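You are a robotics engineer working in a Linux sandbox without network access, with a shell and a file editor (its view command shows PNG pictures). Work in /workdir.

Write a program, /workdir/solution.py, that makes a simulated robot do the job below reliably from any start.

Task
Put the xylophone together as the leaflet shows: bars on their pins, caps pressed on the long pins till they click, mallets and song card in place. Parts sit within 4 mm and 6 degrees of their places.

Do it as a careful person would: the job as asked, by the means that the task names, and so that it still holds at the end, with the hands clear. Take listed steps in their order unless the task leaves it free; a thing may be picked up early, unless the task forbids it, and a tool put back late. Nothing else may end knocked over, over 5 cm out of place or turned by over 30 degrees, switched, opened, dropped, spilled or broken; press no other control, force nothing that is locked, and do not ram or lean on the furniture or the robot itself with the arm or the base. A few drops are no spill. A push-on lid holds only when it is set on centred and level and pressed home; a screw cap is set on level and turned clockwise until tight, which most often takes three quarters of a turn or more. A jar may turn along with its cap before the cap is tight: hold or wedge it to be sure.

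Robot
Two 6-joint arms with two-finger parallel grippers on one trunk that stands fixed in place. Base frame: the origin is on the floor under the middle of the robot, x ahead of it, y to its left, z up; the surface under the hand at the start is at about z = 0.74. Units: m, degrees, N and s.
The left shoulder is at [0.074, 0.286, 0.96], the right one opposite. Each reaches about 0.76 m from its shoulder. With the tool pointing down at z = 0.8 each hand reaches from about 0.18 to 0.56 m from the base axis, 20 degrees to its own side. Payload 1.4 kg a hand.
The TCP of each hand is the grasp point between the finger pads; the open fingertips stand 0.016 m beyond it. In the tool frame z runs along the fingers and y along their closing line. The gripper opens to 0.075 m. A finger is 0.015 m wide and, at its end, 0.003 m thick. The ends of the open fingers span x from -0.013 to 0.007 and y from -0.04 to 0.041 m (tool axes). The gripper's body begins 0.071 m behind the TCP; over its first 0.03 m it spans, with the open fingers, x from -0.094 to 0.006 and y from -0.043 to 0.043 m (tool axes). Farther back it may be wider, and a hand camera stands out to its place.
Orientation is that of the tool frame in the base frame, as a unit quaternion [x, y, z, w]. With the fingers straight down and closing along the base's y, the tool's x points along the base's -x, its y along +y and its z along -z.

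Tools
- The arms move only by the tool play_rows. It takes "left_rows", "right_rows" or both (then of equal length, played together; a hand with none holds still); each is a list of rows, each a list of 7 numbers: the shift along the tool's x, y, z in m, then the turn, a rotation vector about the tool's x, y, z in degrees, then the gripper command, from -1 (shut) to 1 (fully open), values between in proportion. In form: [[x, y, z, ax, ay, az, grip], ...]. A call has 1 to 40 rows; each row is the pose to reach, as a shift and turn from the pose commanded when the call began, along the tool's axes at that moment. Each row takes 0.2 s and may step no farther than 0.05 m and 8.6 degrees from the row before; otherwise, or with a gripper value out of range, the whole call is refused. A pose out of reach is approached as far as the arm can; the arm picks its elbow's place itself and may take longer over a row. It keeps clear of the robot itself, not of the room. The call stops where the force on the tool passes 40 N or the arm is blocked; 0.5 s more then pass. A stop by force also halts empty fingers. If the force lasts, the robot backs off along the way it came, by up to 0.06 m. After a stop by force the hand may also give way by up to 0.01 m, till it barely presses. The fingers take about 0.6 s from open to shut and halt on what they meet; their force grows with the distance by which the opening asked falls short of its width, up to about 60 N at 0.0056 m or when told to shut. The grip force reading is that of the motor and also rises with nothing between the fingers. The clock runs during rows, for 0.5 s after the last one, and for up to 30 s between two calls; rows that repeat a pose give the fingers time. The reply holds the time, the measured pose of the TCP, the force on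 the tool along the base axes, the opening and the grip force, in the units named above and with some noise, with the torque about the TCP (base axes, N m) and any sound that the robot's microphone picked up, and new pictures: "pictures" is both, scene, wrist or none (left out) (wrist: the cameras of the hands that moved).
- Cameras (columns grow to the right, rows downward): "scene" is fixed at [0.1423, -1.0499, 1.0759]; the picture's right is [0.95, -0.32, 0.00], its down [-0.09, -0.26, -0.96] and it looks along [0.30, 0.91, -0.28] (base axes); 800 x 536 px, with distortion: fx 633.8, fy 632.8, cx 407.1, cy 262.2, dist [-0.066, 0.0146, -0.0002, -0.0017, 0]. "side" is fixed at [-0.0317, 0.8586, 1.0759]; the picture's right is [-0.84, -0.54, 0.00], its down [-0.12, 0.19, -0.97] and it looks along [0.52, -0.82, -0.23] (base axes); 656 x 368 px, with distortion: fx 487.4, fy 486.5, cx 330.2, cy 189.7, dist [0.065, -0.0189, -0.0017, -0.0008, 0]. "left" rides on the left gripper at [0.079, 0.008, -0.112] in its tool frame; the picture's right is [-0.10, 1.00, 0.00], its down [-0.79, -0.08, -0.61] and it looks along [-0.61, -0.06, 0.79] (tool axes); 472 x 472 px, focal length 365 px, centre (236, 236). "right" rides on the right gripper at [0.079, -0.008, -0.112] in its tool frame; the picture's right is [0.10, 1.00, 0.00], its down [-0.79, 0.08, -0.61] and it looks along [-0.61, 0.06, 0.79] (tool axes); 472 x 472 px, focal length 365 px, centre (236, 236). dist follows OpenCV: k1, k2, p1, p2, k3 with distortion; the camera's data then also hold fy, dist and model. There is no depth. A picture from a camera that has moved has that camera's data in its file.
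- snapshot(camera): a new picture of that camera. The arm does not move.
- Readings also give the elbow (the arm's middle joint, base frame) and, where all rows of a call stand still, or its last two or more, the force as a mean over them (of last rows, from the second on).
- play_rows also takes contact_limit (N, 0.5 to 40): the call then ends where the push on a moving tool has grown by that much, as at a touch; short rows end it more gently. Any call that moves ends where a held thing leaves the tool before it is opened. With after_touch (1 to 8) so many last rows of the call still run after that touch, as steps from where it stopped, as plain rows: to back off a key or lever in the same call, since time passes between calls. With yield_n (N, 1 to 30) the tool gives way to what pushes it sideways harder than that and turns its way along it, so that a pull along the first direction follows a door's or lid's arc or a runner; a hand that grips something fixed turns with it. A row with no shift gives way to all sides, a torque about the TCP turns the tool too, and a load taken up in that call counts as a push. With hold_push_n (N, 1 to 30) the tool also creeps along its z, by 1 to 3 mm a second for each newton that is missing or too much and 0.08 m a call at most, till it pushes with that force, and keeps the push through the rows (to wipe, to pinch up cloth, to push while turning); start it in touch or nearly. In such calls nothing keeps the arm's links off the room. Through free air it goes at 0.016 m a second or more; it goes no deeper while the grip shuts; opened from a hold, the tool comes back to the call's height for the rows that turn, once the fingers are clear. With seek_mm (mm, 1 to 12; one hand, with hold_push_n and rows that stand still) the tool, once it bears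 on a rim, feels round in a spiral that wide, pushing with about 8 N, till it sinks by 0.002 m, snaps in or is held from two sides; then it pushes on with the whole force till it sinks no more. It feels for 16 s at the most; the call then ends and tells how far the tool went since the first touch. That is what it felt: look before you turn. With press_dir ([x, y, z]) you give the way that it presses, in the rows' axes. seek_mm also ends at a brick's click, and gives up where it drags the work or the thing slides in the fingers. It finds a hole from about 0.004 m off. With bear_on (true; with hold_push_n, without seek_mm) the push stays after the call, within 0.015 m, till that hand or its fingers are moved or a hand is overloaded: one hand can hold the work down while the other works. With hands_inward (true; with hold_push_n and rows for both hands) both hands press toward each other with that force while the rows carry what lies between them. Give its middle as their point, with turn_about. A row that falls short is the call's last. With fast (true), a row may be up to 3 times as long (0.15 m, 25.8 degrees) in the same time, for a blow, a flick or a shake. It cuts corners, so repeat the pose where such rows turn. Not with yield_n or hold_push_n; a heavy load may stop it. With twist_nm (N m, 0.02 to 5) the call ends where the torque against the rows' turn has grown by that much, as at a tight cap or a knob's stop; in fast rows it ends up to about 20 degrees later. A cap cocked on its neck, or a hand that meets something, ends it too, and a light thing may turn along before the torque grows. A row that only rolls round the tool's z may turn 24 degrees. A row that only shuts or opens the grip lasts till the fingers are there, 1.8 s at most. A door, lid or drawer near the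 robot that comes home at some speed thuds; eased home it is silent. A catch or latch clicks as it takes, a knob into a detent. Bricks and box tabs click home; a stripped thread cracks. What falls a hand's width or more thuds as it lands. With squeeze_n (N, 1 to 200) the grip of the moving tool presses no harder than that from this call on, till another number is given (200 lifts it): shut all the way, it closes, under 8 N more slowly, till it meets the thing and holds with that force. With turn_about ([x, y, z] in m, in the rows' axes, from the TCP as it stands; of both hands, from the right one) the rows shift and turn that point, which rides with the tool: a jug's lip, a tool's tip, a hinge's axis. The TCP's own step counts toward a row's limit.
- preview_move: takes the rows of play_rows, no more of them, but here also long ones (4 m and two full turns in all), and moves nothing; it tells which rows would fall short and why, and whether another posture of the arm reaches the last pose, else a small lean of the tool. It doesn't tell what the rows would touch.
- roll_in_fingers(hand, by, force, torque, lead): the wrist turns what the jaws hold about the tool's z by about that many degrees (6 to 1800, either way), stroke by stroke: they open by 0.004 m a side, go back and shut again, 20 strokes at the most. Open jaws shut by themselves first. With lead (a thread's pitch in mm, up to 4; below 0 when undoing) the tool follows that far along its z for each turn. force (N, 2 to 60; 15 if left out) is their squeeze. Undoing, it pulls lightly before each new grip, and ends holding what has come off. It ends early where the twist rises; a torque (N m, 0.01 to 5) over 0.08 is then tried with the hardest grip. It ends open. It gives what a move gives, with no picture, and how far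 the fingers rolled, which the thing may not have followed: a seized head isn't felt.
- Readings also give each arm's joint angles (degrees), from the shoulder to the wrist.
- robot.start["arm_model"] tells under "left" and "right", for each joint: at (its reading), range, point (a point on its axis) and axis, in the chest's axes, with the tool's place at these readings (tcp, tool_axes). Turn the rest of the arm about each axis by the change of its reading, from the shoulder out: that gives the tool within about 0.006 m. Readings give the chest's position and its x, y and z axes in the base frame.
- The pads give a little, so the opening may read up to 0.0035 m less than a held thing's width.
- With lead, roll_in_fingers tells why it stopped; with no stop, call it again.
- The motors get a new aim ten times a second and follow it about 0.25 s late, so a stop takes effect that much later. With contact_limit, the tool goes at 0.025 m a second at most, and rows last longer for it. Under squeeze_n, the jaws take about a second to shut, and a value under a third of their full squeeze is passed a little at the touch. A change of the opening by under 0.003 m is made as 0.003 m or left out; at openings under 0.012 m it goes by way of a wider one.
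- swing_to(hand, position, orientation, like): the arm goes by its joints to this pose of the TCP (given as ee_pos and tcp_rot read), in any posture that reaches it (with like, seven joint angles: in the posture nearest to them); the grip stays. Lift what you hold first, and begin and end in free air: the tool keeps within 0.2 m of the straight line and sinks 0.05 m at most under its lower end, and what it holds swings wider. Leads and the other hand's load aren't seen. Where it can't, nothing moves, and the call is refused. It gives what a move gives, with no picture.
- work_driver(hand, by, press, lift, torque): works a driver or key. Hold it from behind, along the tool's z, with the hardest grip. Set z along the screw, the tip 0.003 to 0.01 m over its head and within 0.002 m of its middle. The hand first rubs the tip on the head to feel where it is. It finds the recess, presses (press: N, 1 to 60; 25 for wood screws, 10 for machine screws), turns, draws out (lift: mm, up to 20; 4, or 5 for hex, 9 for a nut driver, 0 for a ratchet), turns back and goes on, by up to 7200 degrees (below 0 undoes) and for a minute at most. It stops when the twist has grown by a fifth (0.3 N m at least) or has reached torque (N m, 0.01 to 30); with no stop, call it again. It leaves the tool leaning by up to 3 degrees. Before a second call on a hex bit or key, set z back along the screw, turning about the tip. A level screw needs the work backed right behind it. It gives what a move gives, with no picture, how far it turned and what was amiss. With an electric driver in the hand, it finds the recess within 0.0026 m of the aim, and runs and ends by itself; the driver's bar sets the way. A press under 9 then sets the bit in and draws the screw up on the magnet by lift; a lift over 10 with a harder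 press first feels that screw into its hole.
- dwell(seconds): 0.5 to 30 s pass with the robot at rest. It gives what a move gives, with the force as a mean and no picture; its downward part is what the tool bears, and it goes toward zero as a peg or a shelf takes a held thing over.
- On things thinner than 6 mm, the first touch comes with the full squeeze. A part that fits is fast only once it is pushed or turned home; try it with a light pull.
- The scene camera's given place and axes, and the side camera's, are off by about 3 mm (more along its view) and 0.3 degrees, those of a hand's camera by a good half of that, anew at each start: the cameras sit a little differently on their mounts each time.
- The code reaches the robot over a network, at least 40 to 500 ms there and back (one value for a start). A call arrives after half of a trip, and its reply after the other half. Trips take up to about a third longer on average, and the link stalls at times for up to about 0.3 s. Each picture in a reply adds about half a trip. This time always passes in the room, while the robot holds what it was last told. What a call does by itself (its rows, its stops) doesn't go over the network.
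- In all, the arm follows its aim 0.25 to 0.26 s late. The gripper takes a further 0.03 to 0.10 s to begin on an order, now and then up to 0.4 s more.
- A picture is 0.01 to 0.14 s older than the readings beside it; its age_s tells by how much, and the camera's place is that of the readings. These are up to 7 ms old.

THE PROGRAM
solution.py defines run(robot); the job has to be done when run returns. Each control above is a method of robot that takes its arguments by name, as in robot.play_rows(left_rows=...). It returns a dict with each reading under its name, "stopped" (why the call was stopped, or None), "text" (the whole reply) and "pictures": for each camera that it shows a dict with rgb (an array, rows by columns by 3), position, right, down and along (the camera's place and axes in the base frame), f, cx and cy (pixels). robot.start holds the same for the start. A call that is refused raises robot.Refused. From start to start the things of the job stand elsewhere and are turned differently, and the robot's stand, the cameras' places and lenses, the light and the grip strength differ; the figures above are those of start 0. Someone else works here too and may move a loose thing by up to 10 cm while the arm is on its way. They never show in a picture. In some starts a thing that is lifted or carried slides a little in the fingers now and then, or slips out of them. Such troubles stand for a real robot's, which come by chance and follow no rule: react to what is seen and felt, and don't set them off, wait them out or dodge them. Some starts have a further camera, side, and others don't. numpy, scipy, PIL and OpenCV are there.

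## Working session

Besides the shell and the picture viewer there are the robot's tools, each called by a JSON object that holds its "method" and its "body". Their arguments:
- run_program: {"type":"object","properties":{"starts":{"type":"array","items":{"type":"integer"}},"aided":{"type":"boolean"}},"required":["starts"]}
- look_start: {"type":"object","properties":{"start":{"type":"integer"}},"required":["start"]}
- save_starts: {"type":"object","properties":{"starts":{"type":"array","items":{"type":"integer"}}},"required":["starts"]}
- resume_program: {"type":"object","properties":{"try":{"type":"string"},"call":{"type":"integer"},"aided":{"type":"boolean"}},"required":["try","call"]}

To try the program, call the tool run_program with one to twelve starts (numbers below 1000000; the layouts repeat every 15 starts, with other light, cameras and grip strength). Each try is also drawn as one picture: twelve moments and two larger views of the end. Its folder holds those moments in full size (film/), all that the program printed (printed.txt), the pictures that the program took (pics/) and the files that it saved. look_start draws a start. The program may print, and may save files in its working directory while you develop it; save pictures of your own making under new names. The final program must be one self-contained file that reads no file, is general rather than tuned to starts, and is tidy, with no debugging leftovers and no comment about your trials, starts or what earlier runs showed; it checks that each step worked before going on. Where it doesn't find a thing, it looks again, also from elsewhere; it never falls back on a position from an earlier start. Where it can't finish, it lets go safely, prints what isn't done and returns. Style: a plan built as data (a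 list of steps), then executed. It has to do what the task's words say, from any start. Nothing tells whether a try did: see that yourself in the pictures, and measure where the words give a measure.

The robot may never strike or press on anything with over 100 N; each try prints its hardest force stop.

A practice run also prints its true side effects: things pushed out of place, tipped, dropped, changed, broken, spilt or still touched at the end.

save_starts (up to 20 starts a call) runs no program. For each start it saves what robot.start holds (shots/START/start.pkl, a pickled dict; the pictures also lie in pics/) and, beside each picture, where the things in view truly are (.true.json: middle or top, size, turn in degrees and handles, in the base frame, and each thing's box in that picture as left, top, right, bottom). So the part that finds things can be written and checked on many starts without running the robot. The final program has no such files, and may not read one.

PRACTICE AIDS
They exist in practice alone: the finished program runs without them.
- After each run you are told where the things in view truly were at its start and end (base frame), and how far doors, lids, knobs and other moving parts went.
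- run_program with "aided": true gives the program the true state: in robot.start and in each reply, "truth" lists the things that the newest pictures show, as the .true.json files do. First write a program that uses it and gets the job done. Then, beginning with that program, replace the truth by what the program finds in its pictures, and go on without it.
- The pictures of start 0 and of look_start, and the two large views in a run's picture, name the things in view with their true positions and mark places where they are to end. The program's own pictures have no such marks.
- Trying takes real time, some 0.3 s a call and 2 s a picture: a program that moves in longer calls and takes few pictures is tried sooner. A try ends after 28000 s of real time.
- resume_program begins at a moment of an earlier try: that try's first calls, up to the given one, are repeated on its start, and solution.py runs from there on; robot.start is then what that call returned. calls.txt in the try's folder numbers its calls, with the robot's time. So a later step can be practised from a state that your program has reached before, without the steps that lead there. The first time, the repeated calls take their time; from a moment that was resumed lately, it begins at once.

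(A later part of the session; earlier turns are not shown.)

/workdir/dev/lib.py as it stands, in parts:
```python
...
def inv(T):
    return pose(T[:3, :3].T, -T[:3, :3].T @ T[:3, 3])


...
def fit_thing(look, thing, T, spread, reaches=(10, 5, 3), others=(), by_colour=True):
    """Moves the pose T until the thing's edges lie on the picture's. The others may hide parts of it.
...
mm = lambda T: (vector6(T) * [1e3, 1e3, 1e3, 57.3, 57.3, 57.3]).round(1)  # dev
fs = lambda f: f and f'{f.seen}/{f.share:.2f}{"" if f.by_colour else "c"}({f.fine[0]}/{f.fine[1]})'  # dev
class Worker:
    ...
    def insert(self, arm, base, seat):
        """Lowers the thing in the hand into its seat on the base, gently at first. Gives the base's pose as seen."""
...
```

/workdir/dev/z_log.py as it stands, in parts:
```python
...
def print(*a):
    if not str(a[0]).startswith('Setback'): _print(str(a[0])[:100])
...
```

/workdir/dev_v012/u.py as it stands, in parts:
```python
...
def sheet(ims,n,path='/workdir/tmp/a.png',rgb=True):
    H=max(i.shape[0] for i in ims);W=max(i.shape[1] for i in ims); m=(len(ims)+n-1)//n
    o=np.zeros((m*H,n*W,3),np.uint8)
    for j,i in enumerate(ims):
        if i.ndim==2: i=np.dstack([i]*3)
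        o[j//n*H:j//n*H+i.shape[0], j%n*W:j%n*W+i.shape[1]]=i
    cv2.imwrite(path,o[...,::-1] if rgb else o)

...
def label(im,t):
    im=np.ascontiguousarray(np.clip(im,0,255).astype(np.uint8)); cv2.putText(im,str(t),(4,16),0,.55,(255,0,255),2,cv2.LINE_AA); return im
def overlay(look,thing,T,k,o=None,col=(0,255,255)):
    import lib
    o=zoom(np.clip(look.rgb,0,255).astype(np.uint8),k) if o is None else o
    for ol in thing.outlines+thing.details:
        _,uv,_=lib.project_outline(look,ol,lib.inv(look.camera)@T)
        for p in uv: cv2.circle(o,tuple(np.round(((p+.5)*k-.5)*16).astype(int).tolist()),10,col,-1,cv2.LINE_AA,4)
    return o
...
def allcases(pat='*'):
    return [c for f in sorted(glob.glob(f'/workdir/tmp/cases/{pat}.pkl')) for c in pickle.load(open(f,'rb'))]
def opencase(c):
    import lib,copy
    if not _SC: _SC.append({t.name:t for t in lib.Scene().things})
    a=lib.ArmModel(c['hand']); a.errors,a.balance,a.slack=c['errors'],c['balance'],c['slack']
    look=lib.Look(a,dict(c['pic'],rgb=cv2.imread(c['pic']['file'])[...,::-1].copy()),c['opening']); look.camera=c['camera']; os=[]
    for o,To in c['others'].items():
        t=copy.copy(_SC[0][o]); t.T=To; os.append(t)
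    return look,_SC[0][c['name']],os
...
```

```bash
cd /workdir; awk '$1>=695 && $1<=770' runs/014_start64/notes.txt | cut -c1-170; echo; awk '$1>=140 && $1<=255' runs/014_start68/notes.txt | cut -c1-170; cat tmp/v3.py
```

```text
696 sight mallet 1 62/1.00(0/0) [ 0.3 -0.3 -0.7  0.  -0.1 -0.1]
701 shut 0.0104 [-0.2 -1.3 -1.6  0.2  0.1  0.1]
702 held mallet 1 29/0.94(0/0) [-1.1 -0.1 -1.   0.   1.3 -0. ] 30/0.97(0/0) [-1.1 -0.  -1.6 -0.   1.3 -0. ]
705 held mallet 1 24/0.77c(9/16) [-1.6 -0.4 -0.2  0.   0.5  0.2] 25/0.81c(10/16) [-1.5 -0.5  0.4  0.1  1.2  0.3]
705 base 29/0.71(7/19) [-1.8  2.4  0.3 -0.  -0.  -0.3]
707 held mallet 1 28/0.90c(13/16) [-1.6 -0.3 -0.6  0.   0.3  0.2] 25/0.76c(10/18) [-1.8 -0.2 -0.8 -0.  -0.2  0.1]
707 base 29/0.76(11/20) [ 0.2 -0.3  0.7 -0.  -0.   0. ]
707 line 3.29 0.31 1.74
711 held mallet 1 25/0.78c(10/17) [-1.6 -0.3 -0.5  0.   0.3  0.2] 25/0.78c(10/17) [-1.7 -0.3 -1.   0.  -0.3  0.2]
711 base 41/0.80(21/31) [ 0.9  2.   0.4 -0.  -0.  -0.4]
711 line 1.62 0.16 0.55
717 poise 6 0.59 0.42 [-0.2   0.52  0.   -0.11  0.    0.23]
718 held mallet 1 22/0.71c(7/16) [-1.7 -0.3 -0.2  0.   0.3  0.2] 20/0.65c(5/16) [-1.9 -0.3 -0.6  0.1 -0.4  0.2]
718 base 37/0.61(18/42) [-1.  -1.7 -0.1 -0.  -0.   0.2]
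718 line 1.62 0.65 0.41
721 held mallet 1 24/0.75c(9/17) [-1.7 -0.2 -0.3  0.   0.3  0.1] 21/0.68c(6/16) [-1.9 -0.2 -1.1  0.  -0.6  0.1]
721 base 36/0.73(17/30) [ 0.9  0.1  0.5 -0.  -0.   0. ]
721 line 1.54 0.02 0.36
724 lowered [ 2.1 -0.7  7.8  0.3 -1.1  0.1]
725 TRY mallet 1 (0, 0) 1.5 [-0.1 -0.8  3.1  0.1  0.   0.1]
726 TRY mallet 1 (0, 0) 3 [ 0.6  0.5 -2.2  0.4 -0.3  0. ]
726 even [ 0.6  0.5 -2.2  0.4 -0.3  0. ]
735 base 142/0.75(71/114) [ 1.3 -0.8  0.8 -0.1 -0.1  0.3]
735 SEATED mallet 1 47/0.59c(30/56) [ 2.  -0.2 -0.3  0.   0.1  0.3]
735 base 71/0.81(25/42) [-1.8 -1.   0.1 -0.1 -0.1  0.4]
735 SEATED mallet 1 31/0.72c(28/40) [ 1.8 -0.4  0.1  0.   0.   0. ]
735 base 106/0.71(76/117) [ 0.6 -1.   0.4  0.  -0.1 -0.2]
735 SEATED mallet 1 65/0.78c(49/59) [ 1.   0.   0.7 -0.   0.2 -0. ]
735 OFFSET mallet 1 [ 1.6 -0.2  0.2 -0.  -0.   0.2]
735 saved lay the first mallet in its cradles 1176
735 GRASP mallet 2 left [ 0.3686 -0.1613  0.7507] tilt 12 cost 0.1 to [0.5676 0.3298 0.7698]
737 sight mallet 2 63/0.90(0/0) [ 1.8  1.5  0.7 -0.   0.  -1.1]
742 shut 0.0104 [ 0.1 -1.2 -0.  -0.  -0.2  0.2]
743 held mallet 2 28/0.93(0/0) [-0.3 -0.3 -0.9 -0.   0.5 -0. ] 28/0.93(0/0) [ 0.7 -0.1 -2.2 -0.   0.6 -0.1]
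747 held mallet 2 18/0.58c(16/27) [-0.3 -0.4 -0.3  0.  -0.2  0.1] 18/0.58c(16/27) [-0.2 -0.4 -0.5  0.  -0.2  0.1]
747 base 35/0.71(11/25) [-0.   0.2  1.1 -0.   0.1  0.3]
749 held mallet 2 16/0.53c(14/26) [-0.4 -0.3 -0.6  0.   0.1  0.1] None None
749 base 37/0.77(16/27) [-0.1 -0.1 -0.  -0.  -0.1  0. ]
749 line 1.26 0.34 0.67
753 held mallet 2 17/0.57c(15/26) [-0.5 -0.3 -0.6  0.   0.1  0.2] None None
753 base 36/0.68(15/32) [ 0.6 -0.3  0.3  0.   0.  -0.3]
753 line 0.63 0.03 0.62
754 lowered [-2.5  0.3  1.9  0.2  1.6  0. ]
755 TRY mallet 2 (0, 0) 1.5 [-2.2 -0.4 -1.7 -0.   0.8 -0. ]
756 TRY mallet 2 (0, 0) 3 [-2.4  0.1 -2.1  0.   0.6  0. ]
756 even [-2.4  0.1 -2.1  0.   0.6  0. ]
757 even [-2.1  0.  -2.1 -0.   0.6  0. ]
758 even [-0.3 -0.3 -0.9  0.1  0.3 -0. ]
767 base 60/0.61(55/93) [-1.1 -0.1 -0.3  0.1  0.   0.2]
767 SEATED mallet 2 51/0.65c(37/55) [-0.8  0.5  0.3 -0.   0.3  0. ]
767 base 61/0.82(28/41) [-1.1 -0.2  1.1 -0.1  0.   0.2]
767 SEATED mallet 2 30/0.64c(30/47) [ 0.   0.1 -0.1 -0.  -0.1 -0. ]
767 base 145/0.78(83/122) [-0.2 -0.3 -0.5 -0.1 -0.2  0.1]
767 SEATED mallet 2 58/0.70c(40/59) [ 0.3 -0.2 -1.1 -0.   0.  -0.2]
767 OFFSET mallet 2 [-0.3  0.1 -0.1 -0.   0.2 -0.1]
767 saved lay the second mallet in its cradles 1229
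767 HOME [0.4132 0.2387 0.74  ] 179 [0.45 0.24 0.74]
767 GRASP frame left [0.4132 0.2387 0.74  ] tilt 10 cost 4.4 to [0.45 0.24 0.74]
770 sight frame 139/0.88(85/104) [-2.1 -0.9  0.1  0.1 -0.1 -0. ]

140 sight red bar 128/1.00(37/37) [-0.4  0.2  0.8  0.  -0.   0.1]
144 shut 0.0228 [ 0.7  0.1  0.  -0.2  0.6  0.3]
145 held red bar 82/0.95(34/38) [ 0.5 -0.2 -0.4 -0.1  0.  -0.3] 82/0.95(35/38) [ 0.7 -0.2 -0.7 -0.1 -0.  -0.2]
148 held red bar 78/0.84c(78/93) [-0.3 -0.3  1.  -0.2 -0.3 -0.3] 78/0.84c(78/93) [-0.3 -0.3  1.1 -0.4 -0.3 -0.2]
148 base 195/0.88(70/81) [-1.6 -0.   0.  -0.1  0.1 -0.1]
150 held red bar 75/0.86(32/38) [-0.1 -0.4  0.5 -0.1 -0.3 -0.2] 82/0.88c(82/93) [-0.3 -0.3  1.1 -0.2 -0.3 -0.2]
150 base 185/0.89(65/75) [-0.   0.5 -0.  -0.   0.   0.2]
150 line 3.99 0.34 1.86
156 poise 6 0.38 0.29 [0.02 0.55 0.   0.09 0.   0.02]
157 held red bar 81/0.87c(81/93) [-0.3 -0.3  1.  -0.2 -0.2 -0.1] 80/0.86c(80/93) [-0.3 -0.3  1.  -0.3 -0.3 -0. ]
157 base 175/0.90(57/65) [ 0.2  0.1  0.5  0.  -0.   0.1]
157 line 1.18 0.48 0.37
160 held red bar 79/0.85c(79/93) [-0.3 -0.3  1.  -0.2 -0.3 -0. ] 79/0.85c(79/93) [-0.3 -0.3  1.  -0.3 -0.2 -0. ]
160 base 177/0.92(62/67) [-0.3  0.1 -0.1  0.  -0.  -0.1]
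160 line 0.24 0.32 0.44
161 lowered [-1.   0.9 20.1 -0.2  1.   0.4]
162 TRY red bar (0, 0) 1.5 [-1.   0.  15.5 -0.3  0.2  0.1]
163 TRY red bar (0, 0) 3 [-1.1  0.2 -1.1 -0.1  0.5  0. ]
167 base 210/0.88(70/84) [-0.1  0.1  0.3 -0.1  0.1 -0. ]
167 SEATED red bar 108/0.82c(108/132) [-0.7  1.1 -0.6  0.  -0.1 -0. ]
167 OFFSET red bar [-0.6  1.1 -0.6 -0.1 -0.1 -0. ]
167 saved put the red bar on its pins 339
167 GRASP mallet 2 right [ 0.6638 -0.2598  0.7618] tilt 45 cost 5.6 to [0.54   0.034  0.7507]
170 sight mallet 2 None None
170 SETBACK put the orange bar on its pins the mallet 2 is not where it was
177 found mallet 2 [ 0.6638 -0.2602  0.7618] -132 [131, 71]
177 GRASP mallet 2 right [ 0.6638 -0.2602  0.7618] tilt 45 cost 6.0 to [0.54   0.009  0.7507]
180 sight mallet 2 None None
180 SETBACK put the orange bar on its pins the mallet 2 is not where it was
187 found mallet 2 [ 0.664  -0.2601  0.7618] -132 [137, 77]
187 GRASP mallet 2 right [ 0.664  -0.2601  0.7618] tilt 45 cost 7.5 to [0.54   0.059  0.7507]
190 sight mallet 2 None None
190 SETBACK put the orange bar on its pins the mallet 2 is not where it was
248 GRASP mallet 2 right [ 0.6641 -0.2597  0.7618] tilt 45 cost 7.1 to [ 0.54   -0.016   0.7507]
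250 sight mallet 2 None None
250 SETBACK put the orange bar on its pins the mallet 2 is not where it was
import sys; sys.path.insert(0,'/workdir/dev')
from u import *
L,N=load(sys.argv[1]); S={i:p['rgb'] for i,(n,k,r,t) in enumerate(L) for c,p in r['pictures'].items() if n=='snapshot'}
ks=[k for k in S if int(sys.argv[2])<=k<=int(sys.argv[3])]; z=float(sys.argv[4])
sheet([label(zoom(S[k],z),k) for k in ks],int(sys.argv[5]) if len(sys.argv)>5 else 4)
```

View /workdir/runs/014_start64/film.png

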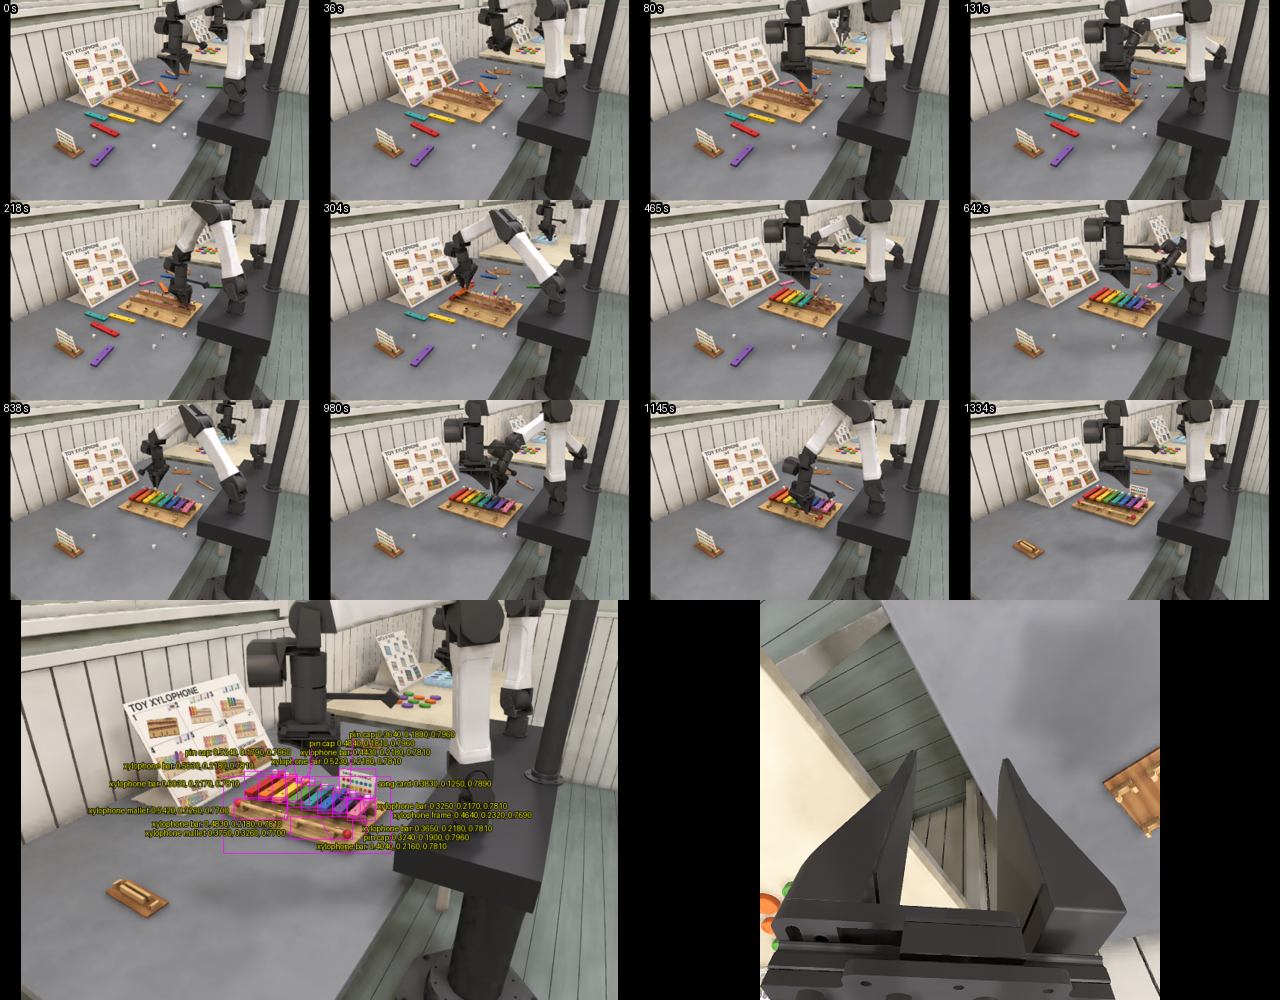

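```bash
cd /workdir; awk '$1>=767' runs/014_start64/notes.txt | cut -c1-170 | head -24; python tmp/v3.py 014_start64 760 790 0.7 4
```

```text
767 base 60/0.61(55/93) [-1.1 -0.1 -0.3  0.1  0.   0.2]
767 SEATED mallet 2 51/0.65c(37/55) [-0.8  0.5  0.3 -0.   0.3  0. ]
767 base 61/0.82(28/41) [-1.1 -0.2  1.1 -0.1  0.   0.2]
767 SEATED mallet 2 30/0.64c(30/47) [ 0.   0.1 -0.1 -0.  -0.1 -0. ]
767 base 145/0.78(83/122) [-0.2 -0.3 -0.5 -0.1 -0.2  0.1]
767 SEATED mallet 2 58/0.70c(40/59) [ 0.3 -0.2 -1.1 -0.   0.  -0.2]
767 OFFSET mallet 2 [-0.3  0.1 -0.1 -0.   0.2 -0.1]
767 saved lay the second mallet in its cradles 1229
767 HOME [0.4132 0.2387 0.74  ] 179 [0.45 0.24 0.74]
767 GRASP frame left [0.4132 0.2387 0.74  ] tilt 10 cost 4.4 to [0.45 0.24 0.74]
770 sight frame 139/0.88(85/104) [-2.1 -0.9  0.1  0.1 -0.1 -0. ]
776 shut 0.0179 [-1.2  0.1 -1.  -0.1 -0.2  0.2]
777 towed [ 5.9999  0.0371 -0.    ] [21.2  2.5 -5.1  0.5 -4.  -0.3]
778 towed [8.8954 0.2764 0.    ] [-2.1  5.1 -1.9  1.   0.2 -1.1]
788 found frame [0.455  0.2377 0.74  ] 180 [212]
788 frame now [-5.   2.3 -0.   0.1 -0.   0.4]
788 GRASP song card left [0.5618 0.6845 0.746 ] tilt 51 cost 5.5 to [0.3737 0.133  0.7539]
790 sight song card 79/0.91(9/10) [ 2.7  1.2  1.5  0.   0.2 -0.1]
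796 shut 0.0031 [ 2.4  1.8 -0.3  0.2  0.4 -0.5]
797 held song card 43/0.75c(43/57) [-0.9 -0.4 -0.1  0.4 -0.7 -0.1] 45/0.82c(45/55) [-0.6 -0.2 -0.5  0.3 -4.9 -0.4]
801 held song card 43/0.77(0/0) [ 0.6 -0.4 -0.1 -0.  -0.   0.2] 46/0.82c(46/56) [ 1.6 -0.1 -0.7 -0.1 -1.3 -0.1]
801 base 26/0.58(15/34) [-0.3 -0.1  0.2  0.   0.   0.2]
803 held song card 46/0.82c(46/56) [ 1.  -0.  -0.1  0.1  0.4 -0. ] 45/0.80c(45/56) [ 2.3 -0.1 -0.5  0.1  1.9 -0. ]
803 base 51/0.84(39/49) [ 0.2  0.1  1.2 -0.1 -0.  -0.1]
```

View /workdir/tmp/a.png

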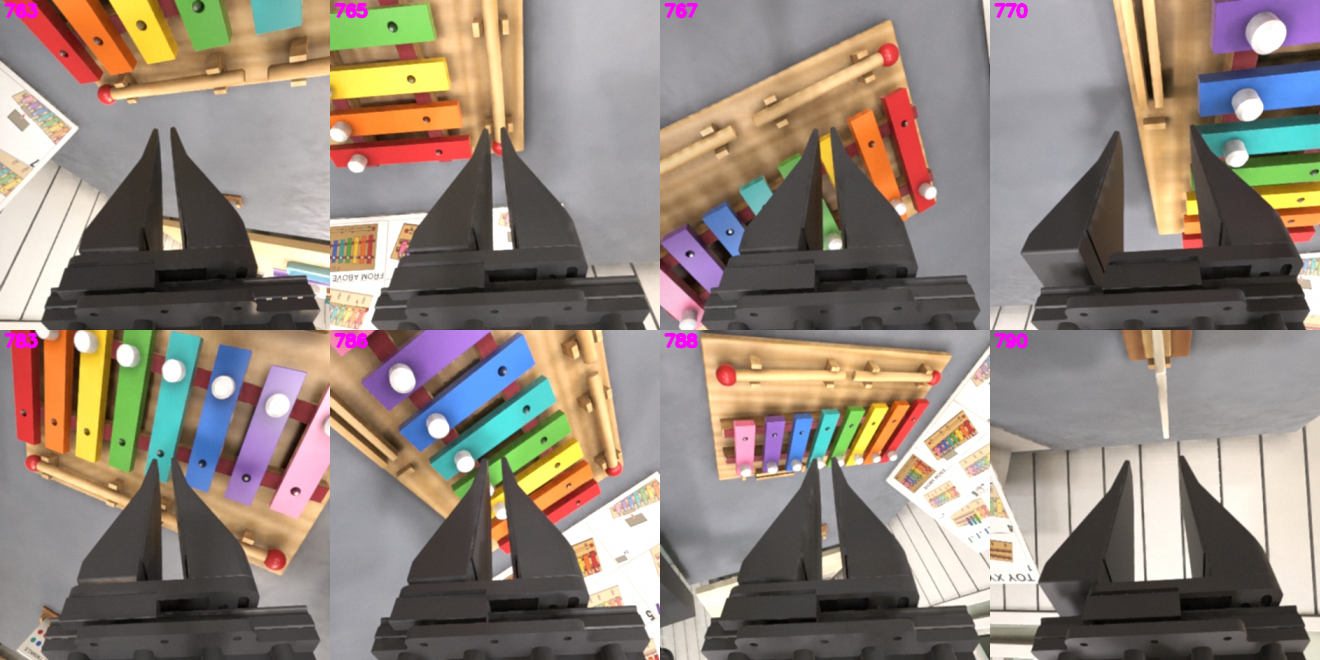

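```bash
cd /workdir; grep -n "^def " dev/u.py; sed -n '/^def allcases/,/^def plan_view/p' dev/u.py; cat tmp/mk.py; sed -n 96,268p dev/c_vision.py
```

```text
4:def start(s): return pickle.load(open(f'/workdir/shots/{s}/start.pkl','rb'))
5:def truth(s):
10:def zoom(im,k): return cv2.resize(im,None,fx=k,fy=k,interpolation=cv2.INTER_CUBIC if k>1 else cv2.INTER_AREA)
11:def sheet(ims,n,path='/workdir/tmp/a.png',rgb=True):
20:def load(run,rgb=True):
29:def survey(s,run=None):
38:def topdraw(sc,looks,k=2,extra=()):
49:def tru(s):
58:def show(fits,k=1,im=None):
70:def world(s):
76:def pics(run):
78:def crop(im,c,h,k,label=None):
83:def restore(run,call=None):
88:def looks_of(run,w):
96:def line(o,look,Z,pts,k,col=(0,255,255),closed=False,off=(0,0)):
100:def snaps(run):
107:def label(im,t):
109:def overlay(look,thing,T,k,o=None,col=(0,255,255)):
116:def cases(run,w=None):
131:def allcases(pat='*'):
133:def opencase(c):
141:def plan_view(w,extra=(),k=900):
def allcases(pat='*'):
    return [c for f in sorted(glob.glob(f'/workdir/tmp/cases/{pat}.pkl')) for c in pickle.load(open(f,'rb'))]
def opencase(c):
    import lib,copy
    if not _SC: _SC.append({t.name:t for t in lib.Scene().things})
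    a=lib.ArmModel(c['hand']); a.errors,a.balance,a.slack=c['errors'],c['balance'],c['slack']
    look=lib.Look(a,dict(c['pic'],rgb=cv2.imread(c['pic']['file'])[...,::-1].copy()),c['opening']); look.camera=c['camera']; os=[]
    for o,To in c['others'].items():
        t=copy.copy(_SC[0][o]); t.T=To; os.append(t)
    return look,_SC[0][c['name']],os
def plan_view(w,extra=(),k=900):
# collects the recorded fit cases of runs into tmp/cases/<run>.pkl (without pictures)
import sys; sys.path.insert(0,'/workdir/dev')
from u import *; import lib
os.makedirs('/workdir/tmp/cases',exist_ok=True)
for run in sys.argv[1:]:
    w=restore(run); looks,L,N=looks_of(run,w); out=[]; pend=[]; state={}
    for n in N:
        if n[1]=='fit': pend.append(n)
        elif n[1]=='GRASP': state={'first':True,'missed':False}
        elif n[1]=='MISS': state['missed']=True
        elif n[1]=='SLID': state['slid']=True
        elif n[1] in('sight','held','base','SEATED') and pend:
            call,_,name,T,spread,others,cam,q,slack=pend[0]
            ks=[k for k in looks if k<=call and np.abs(looks[k].q-q).max()<1e-6]
            l=looks[ks[-1]]; h=l.arm.hand
            out.append(dict(run=run,call=ks[-1],what=n[1],name=name,T=T,spread=spread,spread2=pend[-1][4],others=others,camera=cam,q=q,slack=slack,hand=h,
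                            pic={k:v for k,v in L[ks[-1]][2]['pictures'][h].items() if k!='rgb'},opening=L[ks[-1]-1][2].get(h+'_opening'),errors=l.arm.errors,balance=l.arm.balance,**state))
            if n[1]=='held': state['first']=False
            pend=[]
    pickle.dump(out,open(f'/workdir/tmp/cases/{run}.pkl','wb')); print(run,len(out))
    def sample(self, uv):
        uv = uv.astype(np.float32)
        return cv2.remap(self.raw, uv[..., 0], uv[..., 1], cv2.INTER_LINEAR,
                         borderMode=cv2.BORDER_REPLICATE) * self.arm.balance


def find_edges(look, uv, normal, reach, material, mask):
    """How far along each normal the material ends, in pixels; NaN where it shows no clean edge."""
    steps = np.arange(-reach - 3, reach + 4)
    line = uv[:, None] + steps[:, None] * normal[:, None]
    along = normal[:, None, ::-1] * (1, -1)
    colour = (look.sample(line) + look.sample(line + along) + look.sample(line - along)) / 3
    hue, saturation = hue_and_saturation(colour)
    if material == "white":
        level = np.log(colour.min(-1) + 10)
        score = np.minimum(4 * (level[:, 1:-5] - level[:, 5:-1]), 1) * (saturation[:, 1:-5] < 0.22)
        score += 0.5 * (level[:, 2:-4] - level[:, 4:-2]) * (score > 0)
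    else:
        like = likeness(hue, saturation, material)
        score = (like[:, :-6] + like[:, 1:-5] + like[:, 2:-4] - like[:, 4:-2] - like[:, 5:-1] - like[:, 6:]) / 3
    free = look.clear(line, mask, 1)
    score = score * (free[:, :-6] & free[:, 6:])
    best = np.argmax(score - 0.25 * np.abs(steps[3:-3]) / reach, 1)
    rows = np.arange(len(uv))
    window = colour[rows[:, None], best[:, None] + np.arange(7)]
    inside, outside = window[:, :2].mean(1), window[:, -2:].mean(1)
    if material == "white":
        slope = np.maximum(-np.diff(window.min(-1), axis=1), 0) ** 2
        offset = slope @ np.arange(-2.5, 3) / (slope.sum(1) + 1e-6)
    else:
        apart = inside - unit(outside) * (inside * unit(outside)).sum(1, keepdims=True)
        share = (window * apart[:, None]).sum(-1) / ((apart * apart).sum(1)[:, None] + 1e-6)
        offset = np.clip(share[:, 1:-1], 0, 1).sum(1) - 2.5
    return np.where(score[rows, best] > 0.55, steps[3:-3][best] + offset, np.nan)


def contrast(look, uv, normal):
    """How much the colour changes across these pixels."""
    a, b = (np.log(look.sample(uv + side * normal) + 15) for side in (-0.75, 0.75))
    return norm(a - b)


def find_contrast(look, uv, normal, reach):
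    """How far along each normal the nearest strong edge of any kind lies; NaN where there is none."""
    steps = np.arange(-reach - 0.5, reach + 1, 0.5)
    strength = contrast(look, uv[:, None] + steps[:, None] * normal[:, None], normal[:, None])
    best = 1 + np.argmax((strength * (1 - 0.5 * (steps / reach) ** 2))[:, 1:-1], 1)
    before, peak, after = (strength[np.arange(len(uv)), best + k] for k in (-1, 0, 1))
    offset = steps[best] + 0.25 * (before - after) / (before - 2 * peak + after - 1e-9)
    return np.where((peak > 0.1) & (peak >= np.maximum(before, after)), offset, np.nan)


def hidden(points, eye, boxes):
    """Which points lie behind one of the boxes, given as pose and half size, as seen from the eye."""
    T, half = np.array([inv(T) for T, _ in boxes]), np.array([half for _, half in boxes])[:, None]
    start = np.einsum("bij,nj->bni", T[:, :3, :3], points) + T[:, None, :3, 3]
    way = (T[:, :3, :3] @ eye + T[:, :3, 3])[:, None] - start + 1e-12
    first, last = np.sort([(-half - start) / way, (half - start) / way], 0)
    return (np.maximum(first.max(-1), 0) < np.minimum(last.min(-1), 1)).any(0)


class Fit:
    """A thing as one picture shows it: its pose in the camera, how sure that is, and how much of it was seen.

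    surprise tells how far it lies from where it was looked for, in variances.
    """

    def __init__(self, look, thing, in_camera, information, seen, expected, surprise):
        self.look, self.thing, self.in_camera, self.information = look, thing, in_camera, information
        self.seen, self.share, self.surprise = seen, seen / expected, surprise
        self.T = look.camera @ in_camera


def project_outline(look, outline, Z):
    """The points of an outline that lie before the camera, their pixels and their outward normals there."""
    points, run, out = outline(inv(Z)[:3, 3])
    uv = look.pixels(apply(Z, points))
    normal = unit(look.pixels(apply(Z, points + 1e-4 * run)) - uv)[:, ::-1] * (1, -1)
    normal *= np.where(((look.pixels(apply(Z, points + 1e-4 * out)) - uv) * normal).sum(1, keepdims=True) < 0, -1, 1)
    depth = apply(Z, points)[:, 2]
    ok = (depth > 0.04) & (depth < (1.0 if outline.material else 0.26))
    return points[ok], uv[ok], normal[ok]


def visible(look, thing, outline, Z, others, mask):
    """The same, without the points that are hidden."""
    points, uv, normal = project_outline(look, outline, Z)
    ok = look.clear(uv + 3 * normal, mask) & look.clear(uv - 3 * normal, mask)
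    if outline.material is None:
        ok = look.clear(uv, look.gripper * (thing.kind != "cap"))
        boxes = [(box.T, box.half - 0.0006) for box in thing.boxes if thing.kind == "frame"]
        boxes += [(inv(look.camera @ Z) @ other.T @ box.T, box.half + 0.001) for other in others for box in other.boxes]
        if boxes and ok.any():
            ok[ok] = ~hidden(points[ok], inv(Z)[:3, 3], boxes)
    return points[ok], uv[ok], normal[ok]


def match_outline(look, thing, outline, Z, reach, others, mask):
    """Rows of a model point, the pixel where it is found or NaN, the normal, and whether that went by colour."""
    points, uv, normal = visible(look, thing, outline, Z, others, mask)
    if not len(points):
        return np.zeros((0, 8))
    offset = (find_edges(look, uv, normal, reach, outline.material, mask) if outline.material
              else find_contrast(look, uv, normal, reach))
    return np.c_[points, uv + offset[:, None] * normal, normal, np.full(len(uv), outline.material is not None)]


def best_pose(look, points, normal, Z, covariance):
    """The pose, near Z as the covariance has it, at which these points meet most edges."""
    best = np.zeros(6)
    for scale in (1.3, 0.3) if len(points) else ():
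        tried = best + scale * SCATTER
        moves = tried @ np.linalg.cholesky(covariance).T
        uv = look.pixels(apply(Z, points + moves[:, None, :3] + np.cross(moves[:, None, 3:], points)))
        k = np.argmax(5 * np.minimum(contrast(look, uv, normal[None]), 0.2).sum(1) - 0.5 * (tried ** 2).sum(1))
        best = tried[k]
    return Z @ step6(np.linalg.cholesky(covariance) @ best)


def fit_thing(look, thing, T, spread, reaches=(10, 5, 3), others=(), by_colour=True):
    """Moves the pose T until the thing's edges lie on the picture's. The others may hide parts of it.

    spread is the covariance of T, or its six standard deviations, in the thing's own axes.
    """
    prior = np.linalg.inv(spread if np.ndim(spread) == 2 else np.diag(np.square(spread)))
    mask = look.covered(others)
    Z = start = inv(look.camera) @ T
    swell, information, searched = 0.0, np.zeros((6, 6)), False
    outlines = (thing.outlines if by_colour else thing.edges) + thing.details
    fine = [outline for outline in outlines if not outline.material]
    for reach in reaches:
        if reach <= 4 and fine and not searched:
            points, _, normal = map(np.concatenate, zip(*[visible(look, thing, o, Z, others, mask) for o in fine]))
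            Z, searched = best_pose(look, points, normal, Z, np.linalg.inv(prior + 0.1 * information)), True
        expected = np.concatenate([np.zeros((0, 8))] + [match_outline(look, thing, o, Z, reach, others, mask)
                                                        for o in outlines if o.material or reach <= 4])
        matches = expected[np.isfinite(expected[:, 3])]
        if len(matches) < 8:
            continue
        points, target, normal, coloured = matches[:, :3], matches[:, 3:5], matches[:, 5:7], matches[:, 7]
        for scale in np.geomspace(max(reach / 2, 1.0), max(reach / 8, 0.7), 5):
            X = apply(Z, points)
            miss = ((look.pixels(X) - target) * normal).sum(1) + swell * coloured
            slope = np.c_[normal, -(normal * X[:, :2]).sum(1) / X[:, 2]] * look.f / X[:, 2:] @ Z[:3, :3]
            J = np.c_[slope, np.cross(points, slope), coloured]
            weight = 1 / (1 + (miss / scale) ** 2) ** 2
            H = J.T @ (J * weight[:, None]) + np.diag([0] * 6 + [8.0])
            gradient = J.T @ (weight * miss) + np.r_[prior @ vector6(inv(start) @ Z), 8.0 * swell]
            move = -np.linalg.solve(H + np.pad(prior, (0, 1)), gradient)
            Z, swell = Z @ step6(move[:6]), swell + move[6]
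        information = H[:6, :6] - np.outer(H[:6, 6], H[6, :6]) / H[6, 6]
    if len(matches) < 8:
        return None
    moved = vector6(inv(start) @ Z)
    fit = Fit(look, thing, Z, information, int((np.abs(miss) < 1.3).sum()), len(expected), moved @ prior @ moved)
    fit.debug = (points, target, normal, coloured, miss, swell)  # dev
    fit.by_colour, fit.fine = by_colour, (int((np.abs(miss[coloured == 0]) < 1.3).sum()), int((expected[:, 7] == 0).sum()))  # dev
    return fit


def recognise(look, thing, T, spread, others=()):
    """The better fit, by colour or by contrast, of a thing close to the camera; None if it isn't near T."""
    fits = [fit_thing(look, thing, T, spread, (14, 7, 3, 2), others, False)]
    if thing.kind != "cap":
        fits.append(fit_thing(look, thing, T, spread, (14, 7, 4, 3), others))
    return max((fit for fit in fits if fit and fit.share > 0.5), default=None,
               key=lambda fit: fit.share - min(0.015 * fit.surprise, 0.15))


# ----------------------------------------------------------------------------- the table from above

CELL, GRID_ORIGIN, GRID_SHAPE = 0.003, np.array([0.15, -0.75]), (550, 250)
CELLS = GRID_ORIGIN + CELL * np.stack(np.meshgrid(np.arange(GRID_SHAPE[1]), np.arange(GRID_SHAPE[0])), -1)
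```

```bash
cd /workdir; python tmp/mk.py $(cd runs; ls -d 014_start*) | tr '\n' ' '; sed -n '/^def overlay/,/^def cases/p' dev/u.py; cat > tmp/w1.py <<'E'
import sys; sys.path.insert(0,'/workdir/dev')
from u import *; import lib; from lib import *
ims=[]
for run,call in [a.split(':') for a in sys.argv[1:]]:
    for c in allcases('014_start'+run):
        if c['call']==int(call) and c['what'] in('sight',):
            look,t,os=opencase(c); im=overlay(look,t,c['T'],1)
            fs_=[fit_thing(look,t,c['T'],c['spread'],r,os,b) for r,b in(((14,7,3,2),False),((14,7,4,3),True))]
            print(run,call,t.name,[(fs(f),f and mm(inv(c['T'])@f.T)) for f in fs_])
            ims.append(label(im,run+':'+call))
sheet(ims,3)
E
python tmp/w1.py 68:170 68:250 57:244 59:730 63:276 67:140
```

```text
014_start57 227 014_start58 247 014_start59 254 014_start60 228 014_start61 215 014_start62 245 014_start63 241 014_start64 240 014_start65 234 014_start66 241 014_start67 216 014_start68 28 def overlay(look,thing,T,k,o=None,col=(0,255,255)):
    import lib
    o=zoom(np.clip(look.rgb,0,255).astype(np.uint8),k) if o is None else o
    for ol in thing.outlines+thing.details:
        _,uv,_=lib.project_outline(look,ol,lib.inv(look.camera)@T)
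        for p in uv: cv2.circle(o,tuple(np.round(((p+.5)*k-.5)*16).astype(int).tolist()),10,col,-1,cv2.LINE_AA,4)
    return o
def cases(run,w=None):
68 170 mallet 2 [('25/0.33c(24/52)', array([-0.4,  0.2,  0.1,  0. , -0. , -1. ])), (None, None)]
68 250 mallet 2 [('24/0.32c(23/52)', array([-0.3, -0.2,  0.1, -0. ,  0. , -0.9])), (None, None)]
57 244 orange bar [('37/0.28c(37/131)', array([-0. ,  4.3,  0. , -0. ,  0. , -2.1])), ('13/0.10(13/38)', array([-2.8, -5. , -0.4,  0. , -0. , -1.6]))]
59 730 cap 8 [('39/0.48c(39/81)', array([ 1.5,  0.5,  2.1,  0. , -0. ,  0. ])), ('11/0.46(0/0)', array([ 2.9, -0.7,  1.1, -0. ,  0. , -0. ]))]
63 276 blue bar [('23/0.18c(23/125)', array([-0.1, -8.6,  0.2,  0. , -0. , -0.4])), (None, None)]
67 140 red bar [(None, None), (None, None)]
```

View /workdir/tmp/a.png

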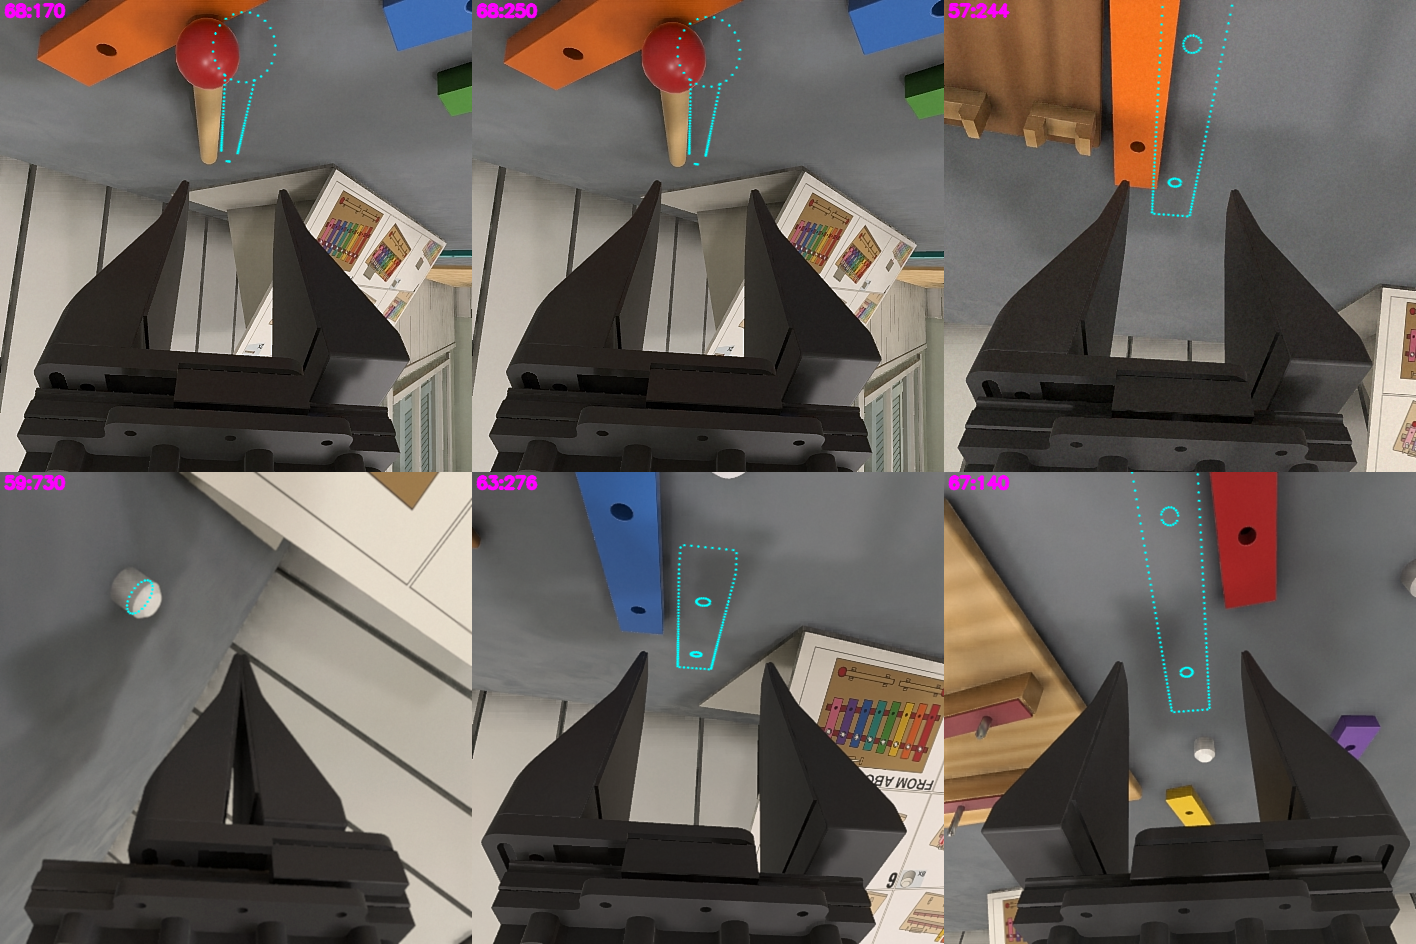

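```bash
cd /workdir; awk '$1>=420 && $1<=446' runs/014_start59/notes.txt | cut -c1-170; awk '$1>=225 && $1<=262' runs/014_start62/notes.txt | cut -c1-170; grep -a -h "SLID" -B1 runs/014_start{58,62,65,67}/notes.txt | grep held | cut -c1-150;  python tmp/v3.py 014_start59 424 440 0.7 4
```

```text
422 base 259/0.83(121/157) [ 0.9 -0.  -0.8 -0.2  0.  -0.3]
422 SEATED blue bar 124/0.91(25/37) [ 1.5 -0.  -2.   0.2 -0.6  0.3]
422 OFFSET blue bar [ 1.3 -0.1 -1.7  0.  -0.5  0.3]
422 saved put the blue bar on its pins 748
422 GRASP purple bar left [0.4584 0.2561 0.74  ] tilt 20 cost 1.7 to [ 0.388  -0.0944  0.7757]
425 sight purple bar 116/0.99(37/38) [-0.   0.3  0.2 -0.  -0.   0. ]
430 shut 0.0 [-0.4  0.   0.1 -0.2  0.5 -0.2]
431 SETBACK put the purple bar on its pins the fingers missed the purple bar
439 found purple bar [0.5375 0.2502 0.74  ] 43 [250, 195]
439 GRASP purple bar left [0.5375 0.2502 0.74  ] tilt 20 cost 1.9 to [ 0.388  -0.0944  0.7757]
442 sight purple bar 105/0.98(35/37) [-0.5  0.2  0.5 -0.  -0.   0.2]
227 GRASP orange bar left [ 0.3131 -0.201   0.74  ] tilt 30 cost 2.8 to [0.422  0.2638 0.7757]
231 sight orange bar 94/1.00(19/19) [-0.4  0.6  1.  -0.  -0.  -0.2]
236 shut 0.0227 [-1.8  0.4 -1.1  0.1  0.1 -0.3]
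237 held orange bar 81/0.93(32/38) [ 0.7 -0.1 -0.9  0.3 -0.   0.4] 81/0.93(32/38) [ 0.7 -0.1 -1.   0.3  0.   0.5]
238 EVENT stopped in row 6 (left hand): the held thing left the tool; the commanded pose is now the measured one None
238 SETBACK put the orange bar on its pins the left arm was stopped: stopped in row 6 (left hand): the held thing left the tool; the commanded pose is now the measured on
239 LET GO orange bar [ 0.3123 -0.1988  0.7825] 0.0
252 found orange bar [ 0.3115 -0.2002  0.7401] 150 [147, 79]
252 GRASP orange bar left [ 0.3115 -0.2002  0.7401] tilt 30 cost 4.3 to [0.422  0.2638 0.7757]
256 sight orange bar 95/0.99(18/19) [-0.3 -0.4  0.8  0.  -0.   0.1]
261 shut 0.0227 [-1.5 -1.3 -0.6  0.1  0.1 -0.1]
262 held orange bar 81/0.94(33/38) [ 0.1 -0.1 -0.6  0.3 -0.1  0.8] 81/0.94(33/38) [ 0.2 -0.2 -0.8  0.5 -0.1  0.7]
460 held cap 5 47/0.57c(47/83) [ 0.5 -0.5  1.7  0.   0.4 -0. ] 58/0.72c(58/81) [-0.5 -0.6  3.5 -0.3  3.   0. ]
470 held cap 5 44/0.54c(44/82) [ 0.9 -0.4  1.5 -0.1  0.5  0. ] 64/0.78c(64/82) [ 0.2 -0.5  3.  -0.4  4.7  0.1]
505 held cap 6 50/0.61c(50/82) [ 0.1 -0.4  0.   0.2  1.3 -0.1] 62/0.76c(62/82) [ 0.1 -0.4  0.1  0.1  3.4 -0. ]
525 held cap 2 49/0.60c(49/82) [ 0.4 -0.1  0.8 -0.   1.4 -0. ] 64/0.78c(64/82) [-0.3 -0.2  2.  -0.1  4.6  0. ]
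617 held cap 4 49/0.60c(49/82) [-0.  -0.3  1.2 -0.2  0.8  0.1] 62/0.76c(62/82) [-0.9 -0.3  2.7  0.   3.3 -0. ]
717 held cap 1 47/0.58c(47/81) [-0.2 -0.5  1.   0.1  0.9 -0.1] 59/0.73c(59/81) [-1.8 -0.1  3.4 -0.3  1.1  0.1]
720 held cap 1 45/0.56c(45/81) [ 0.  -0.3  0.9 -0.   0.9  0. ] 59/0.73c(59/81) [-2.  -0.   3.8 -0.3  1.8  0.2]
393 held cap 4 46/0.55c(46/83) [ 1.  -0.5  0.6  0.   1.2 -0. ] 60/0.74c(60/81) [ 0.7 -0.5  1.4 -0.4  4.3  0. ]
449 held cap 8 None None 58/0.71c(58/82) [-0.6 -0.5  2.4 -0.2  4.2  0. ]
457 held cap 8 None None 56/0.69c(56/81) [-0.8 -0.5  2.7 -0.5  6.   0.1]
733 held mallet 2 19/0.59c(18/29) [ 0.   0.3  0.3 -0.1 -0.8 -0.4] 24/0.75c(23/30) [-0.1  0.3  0.6 -0.1 -1.  -0.3]
```

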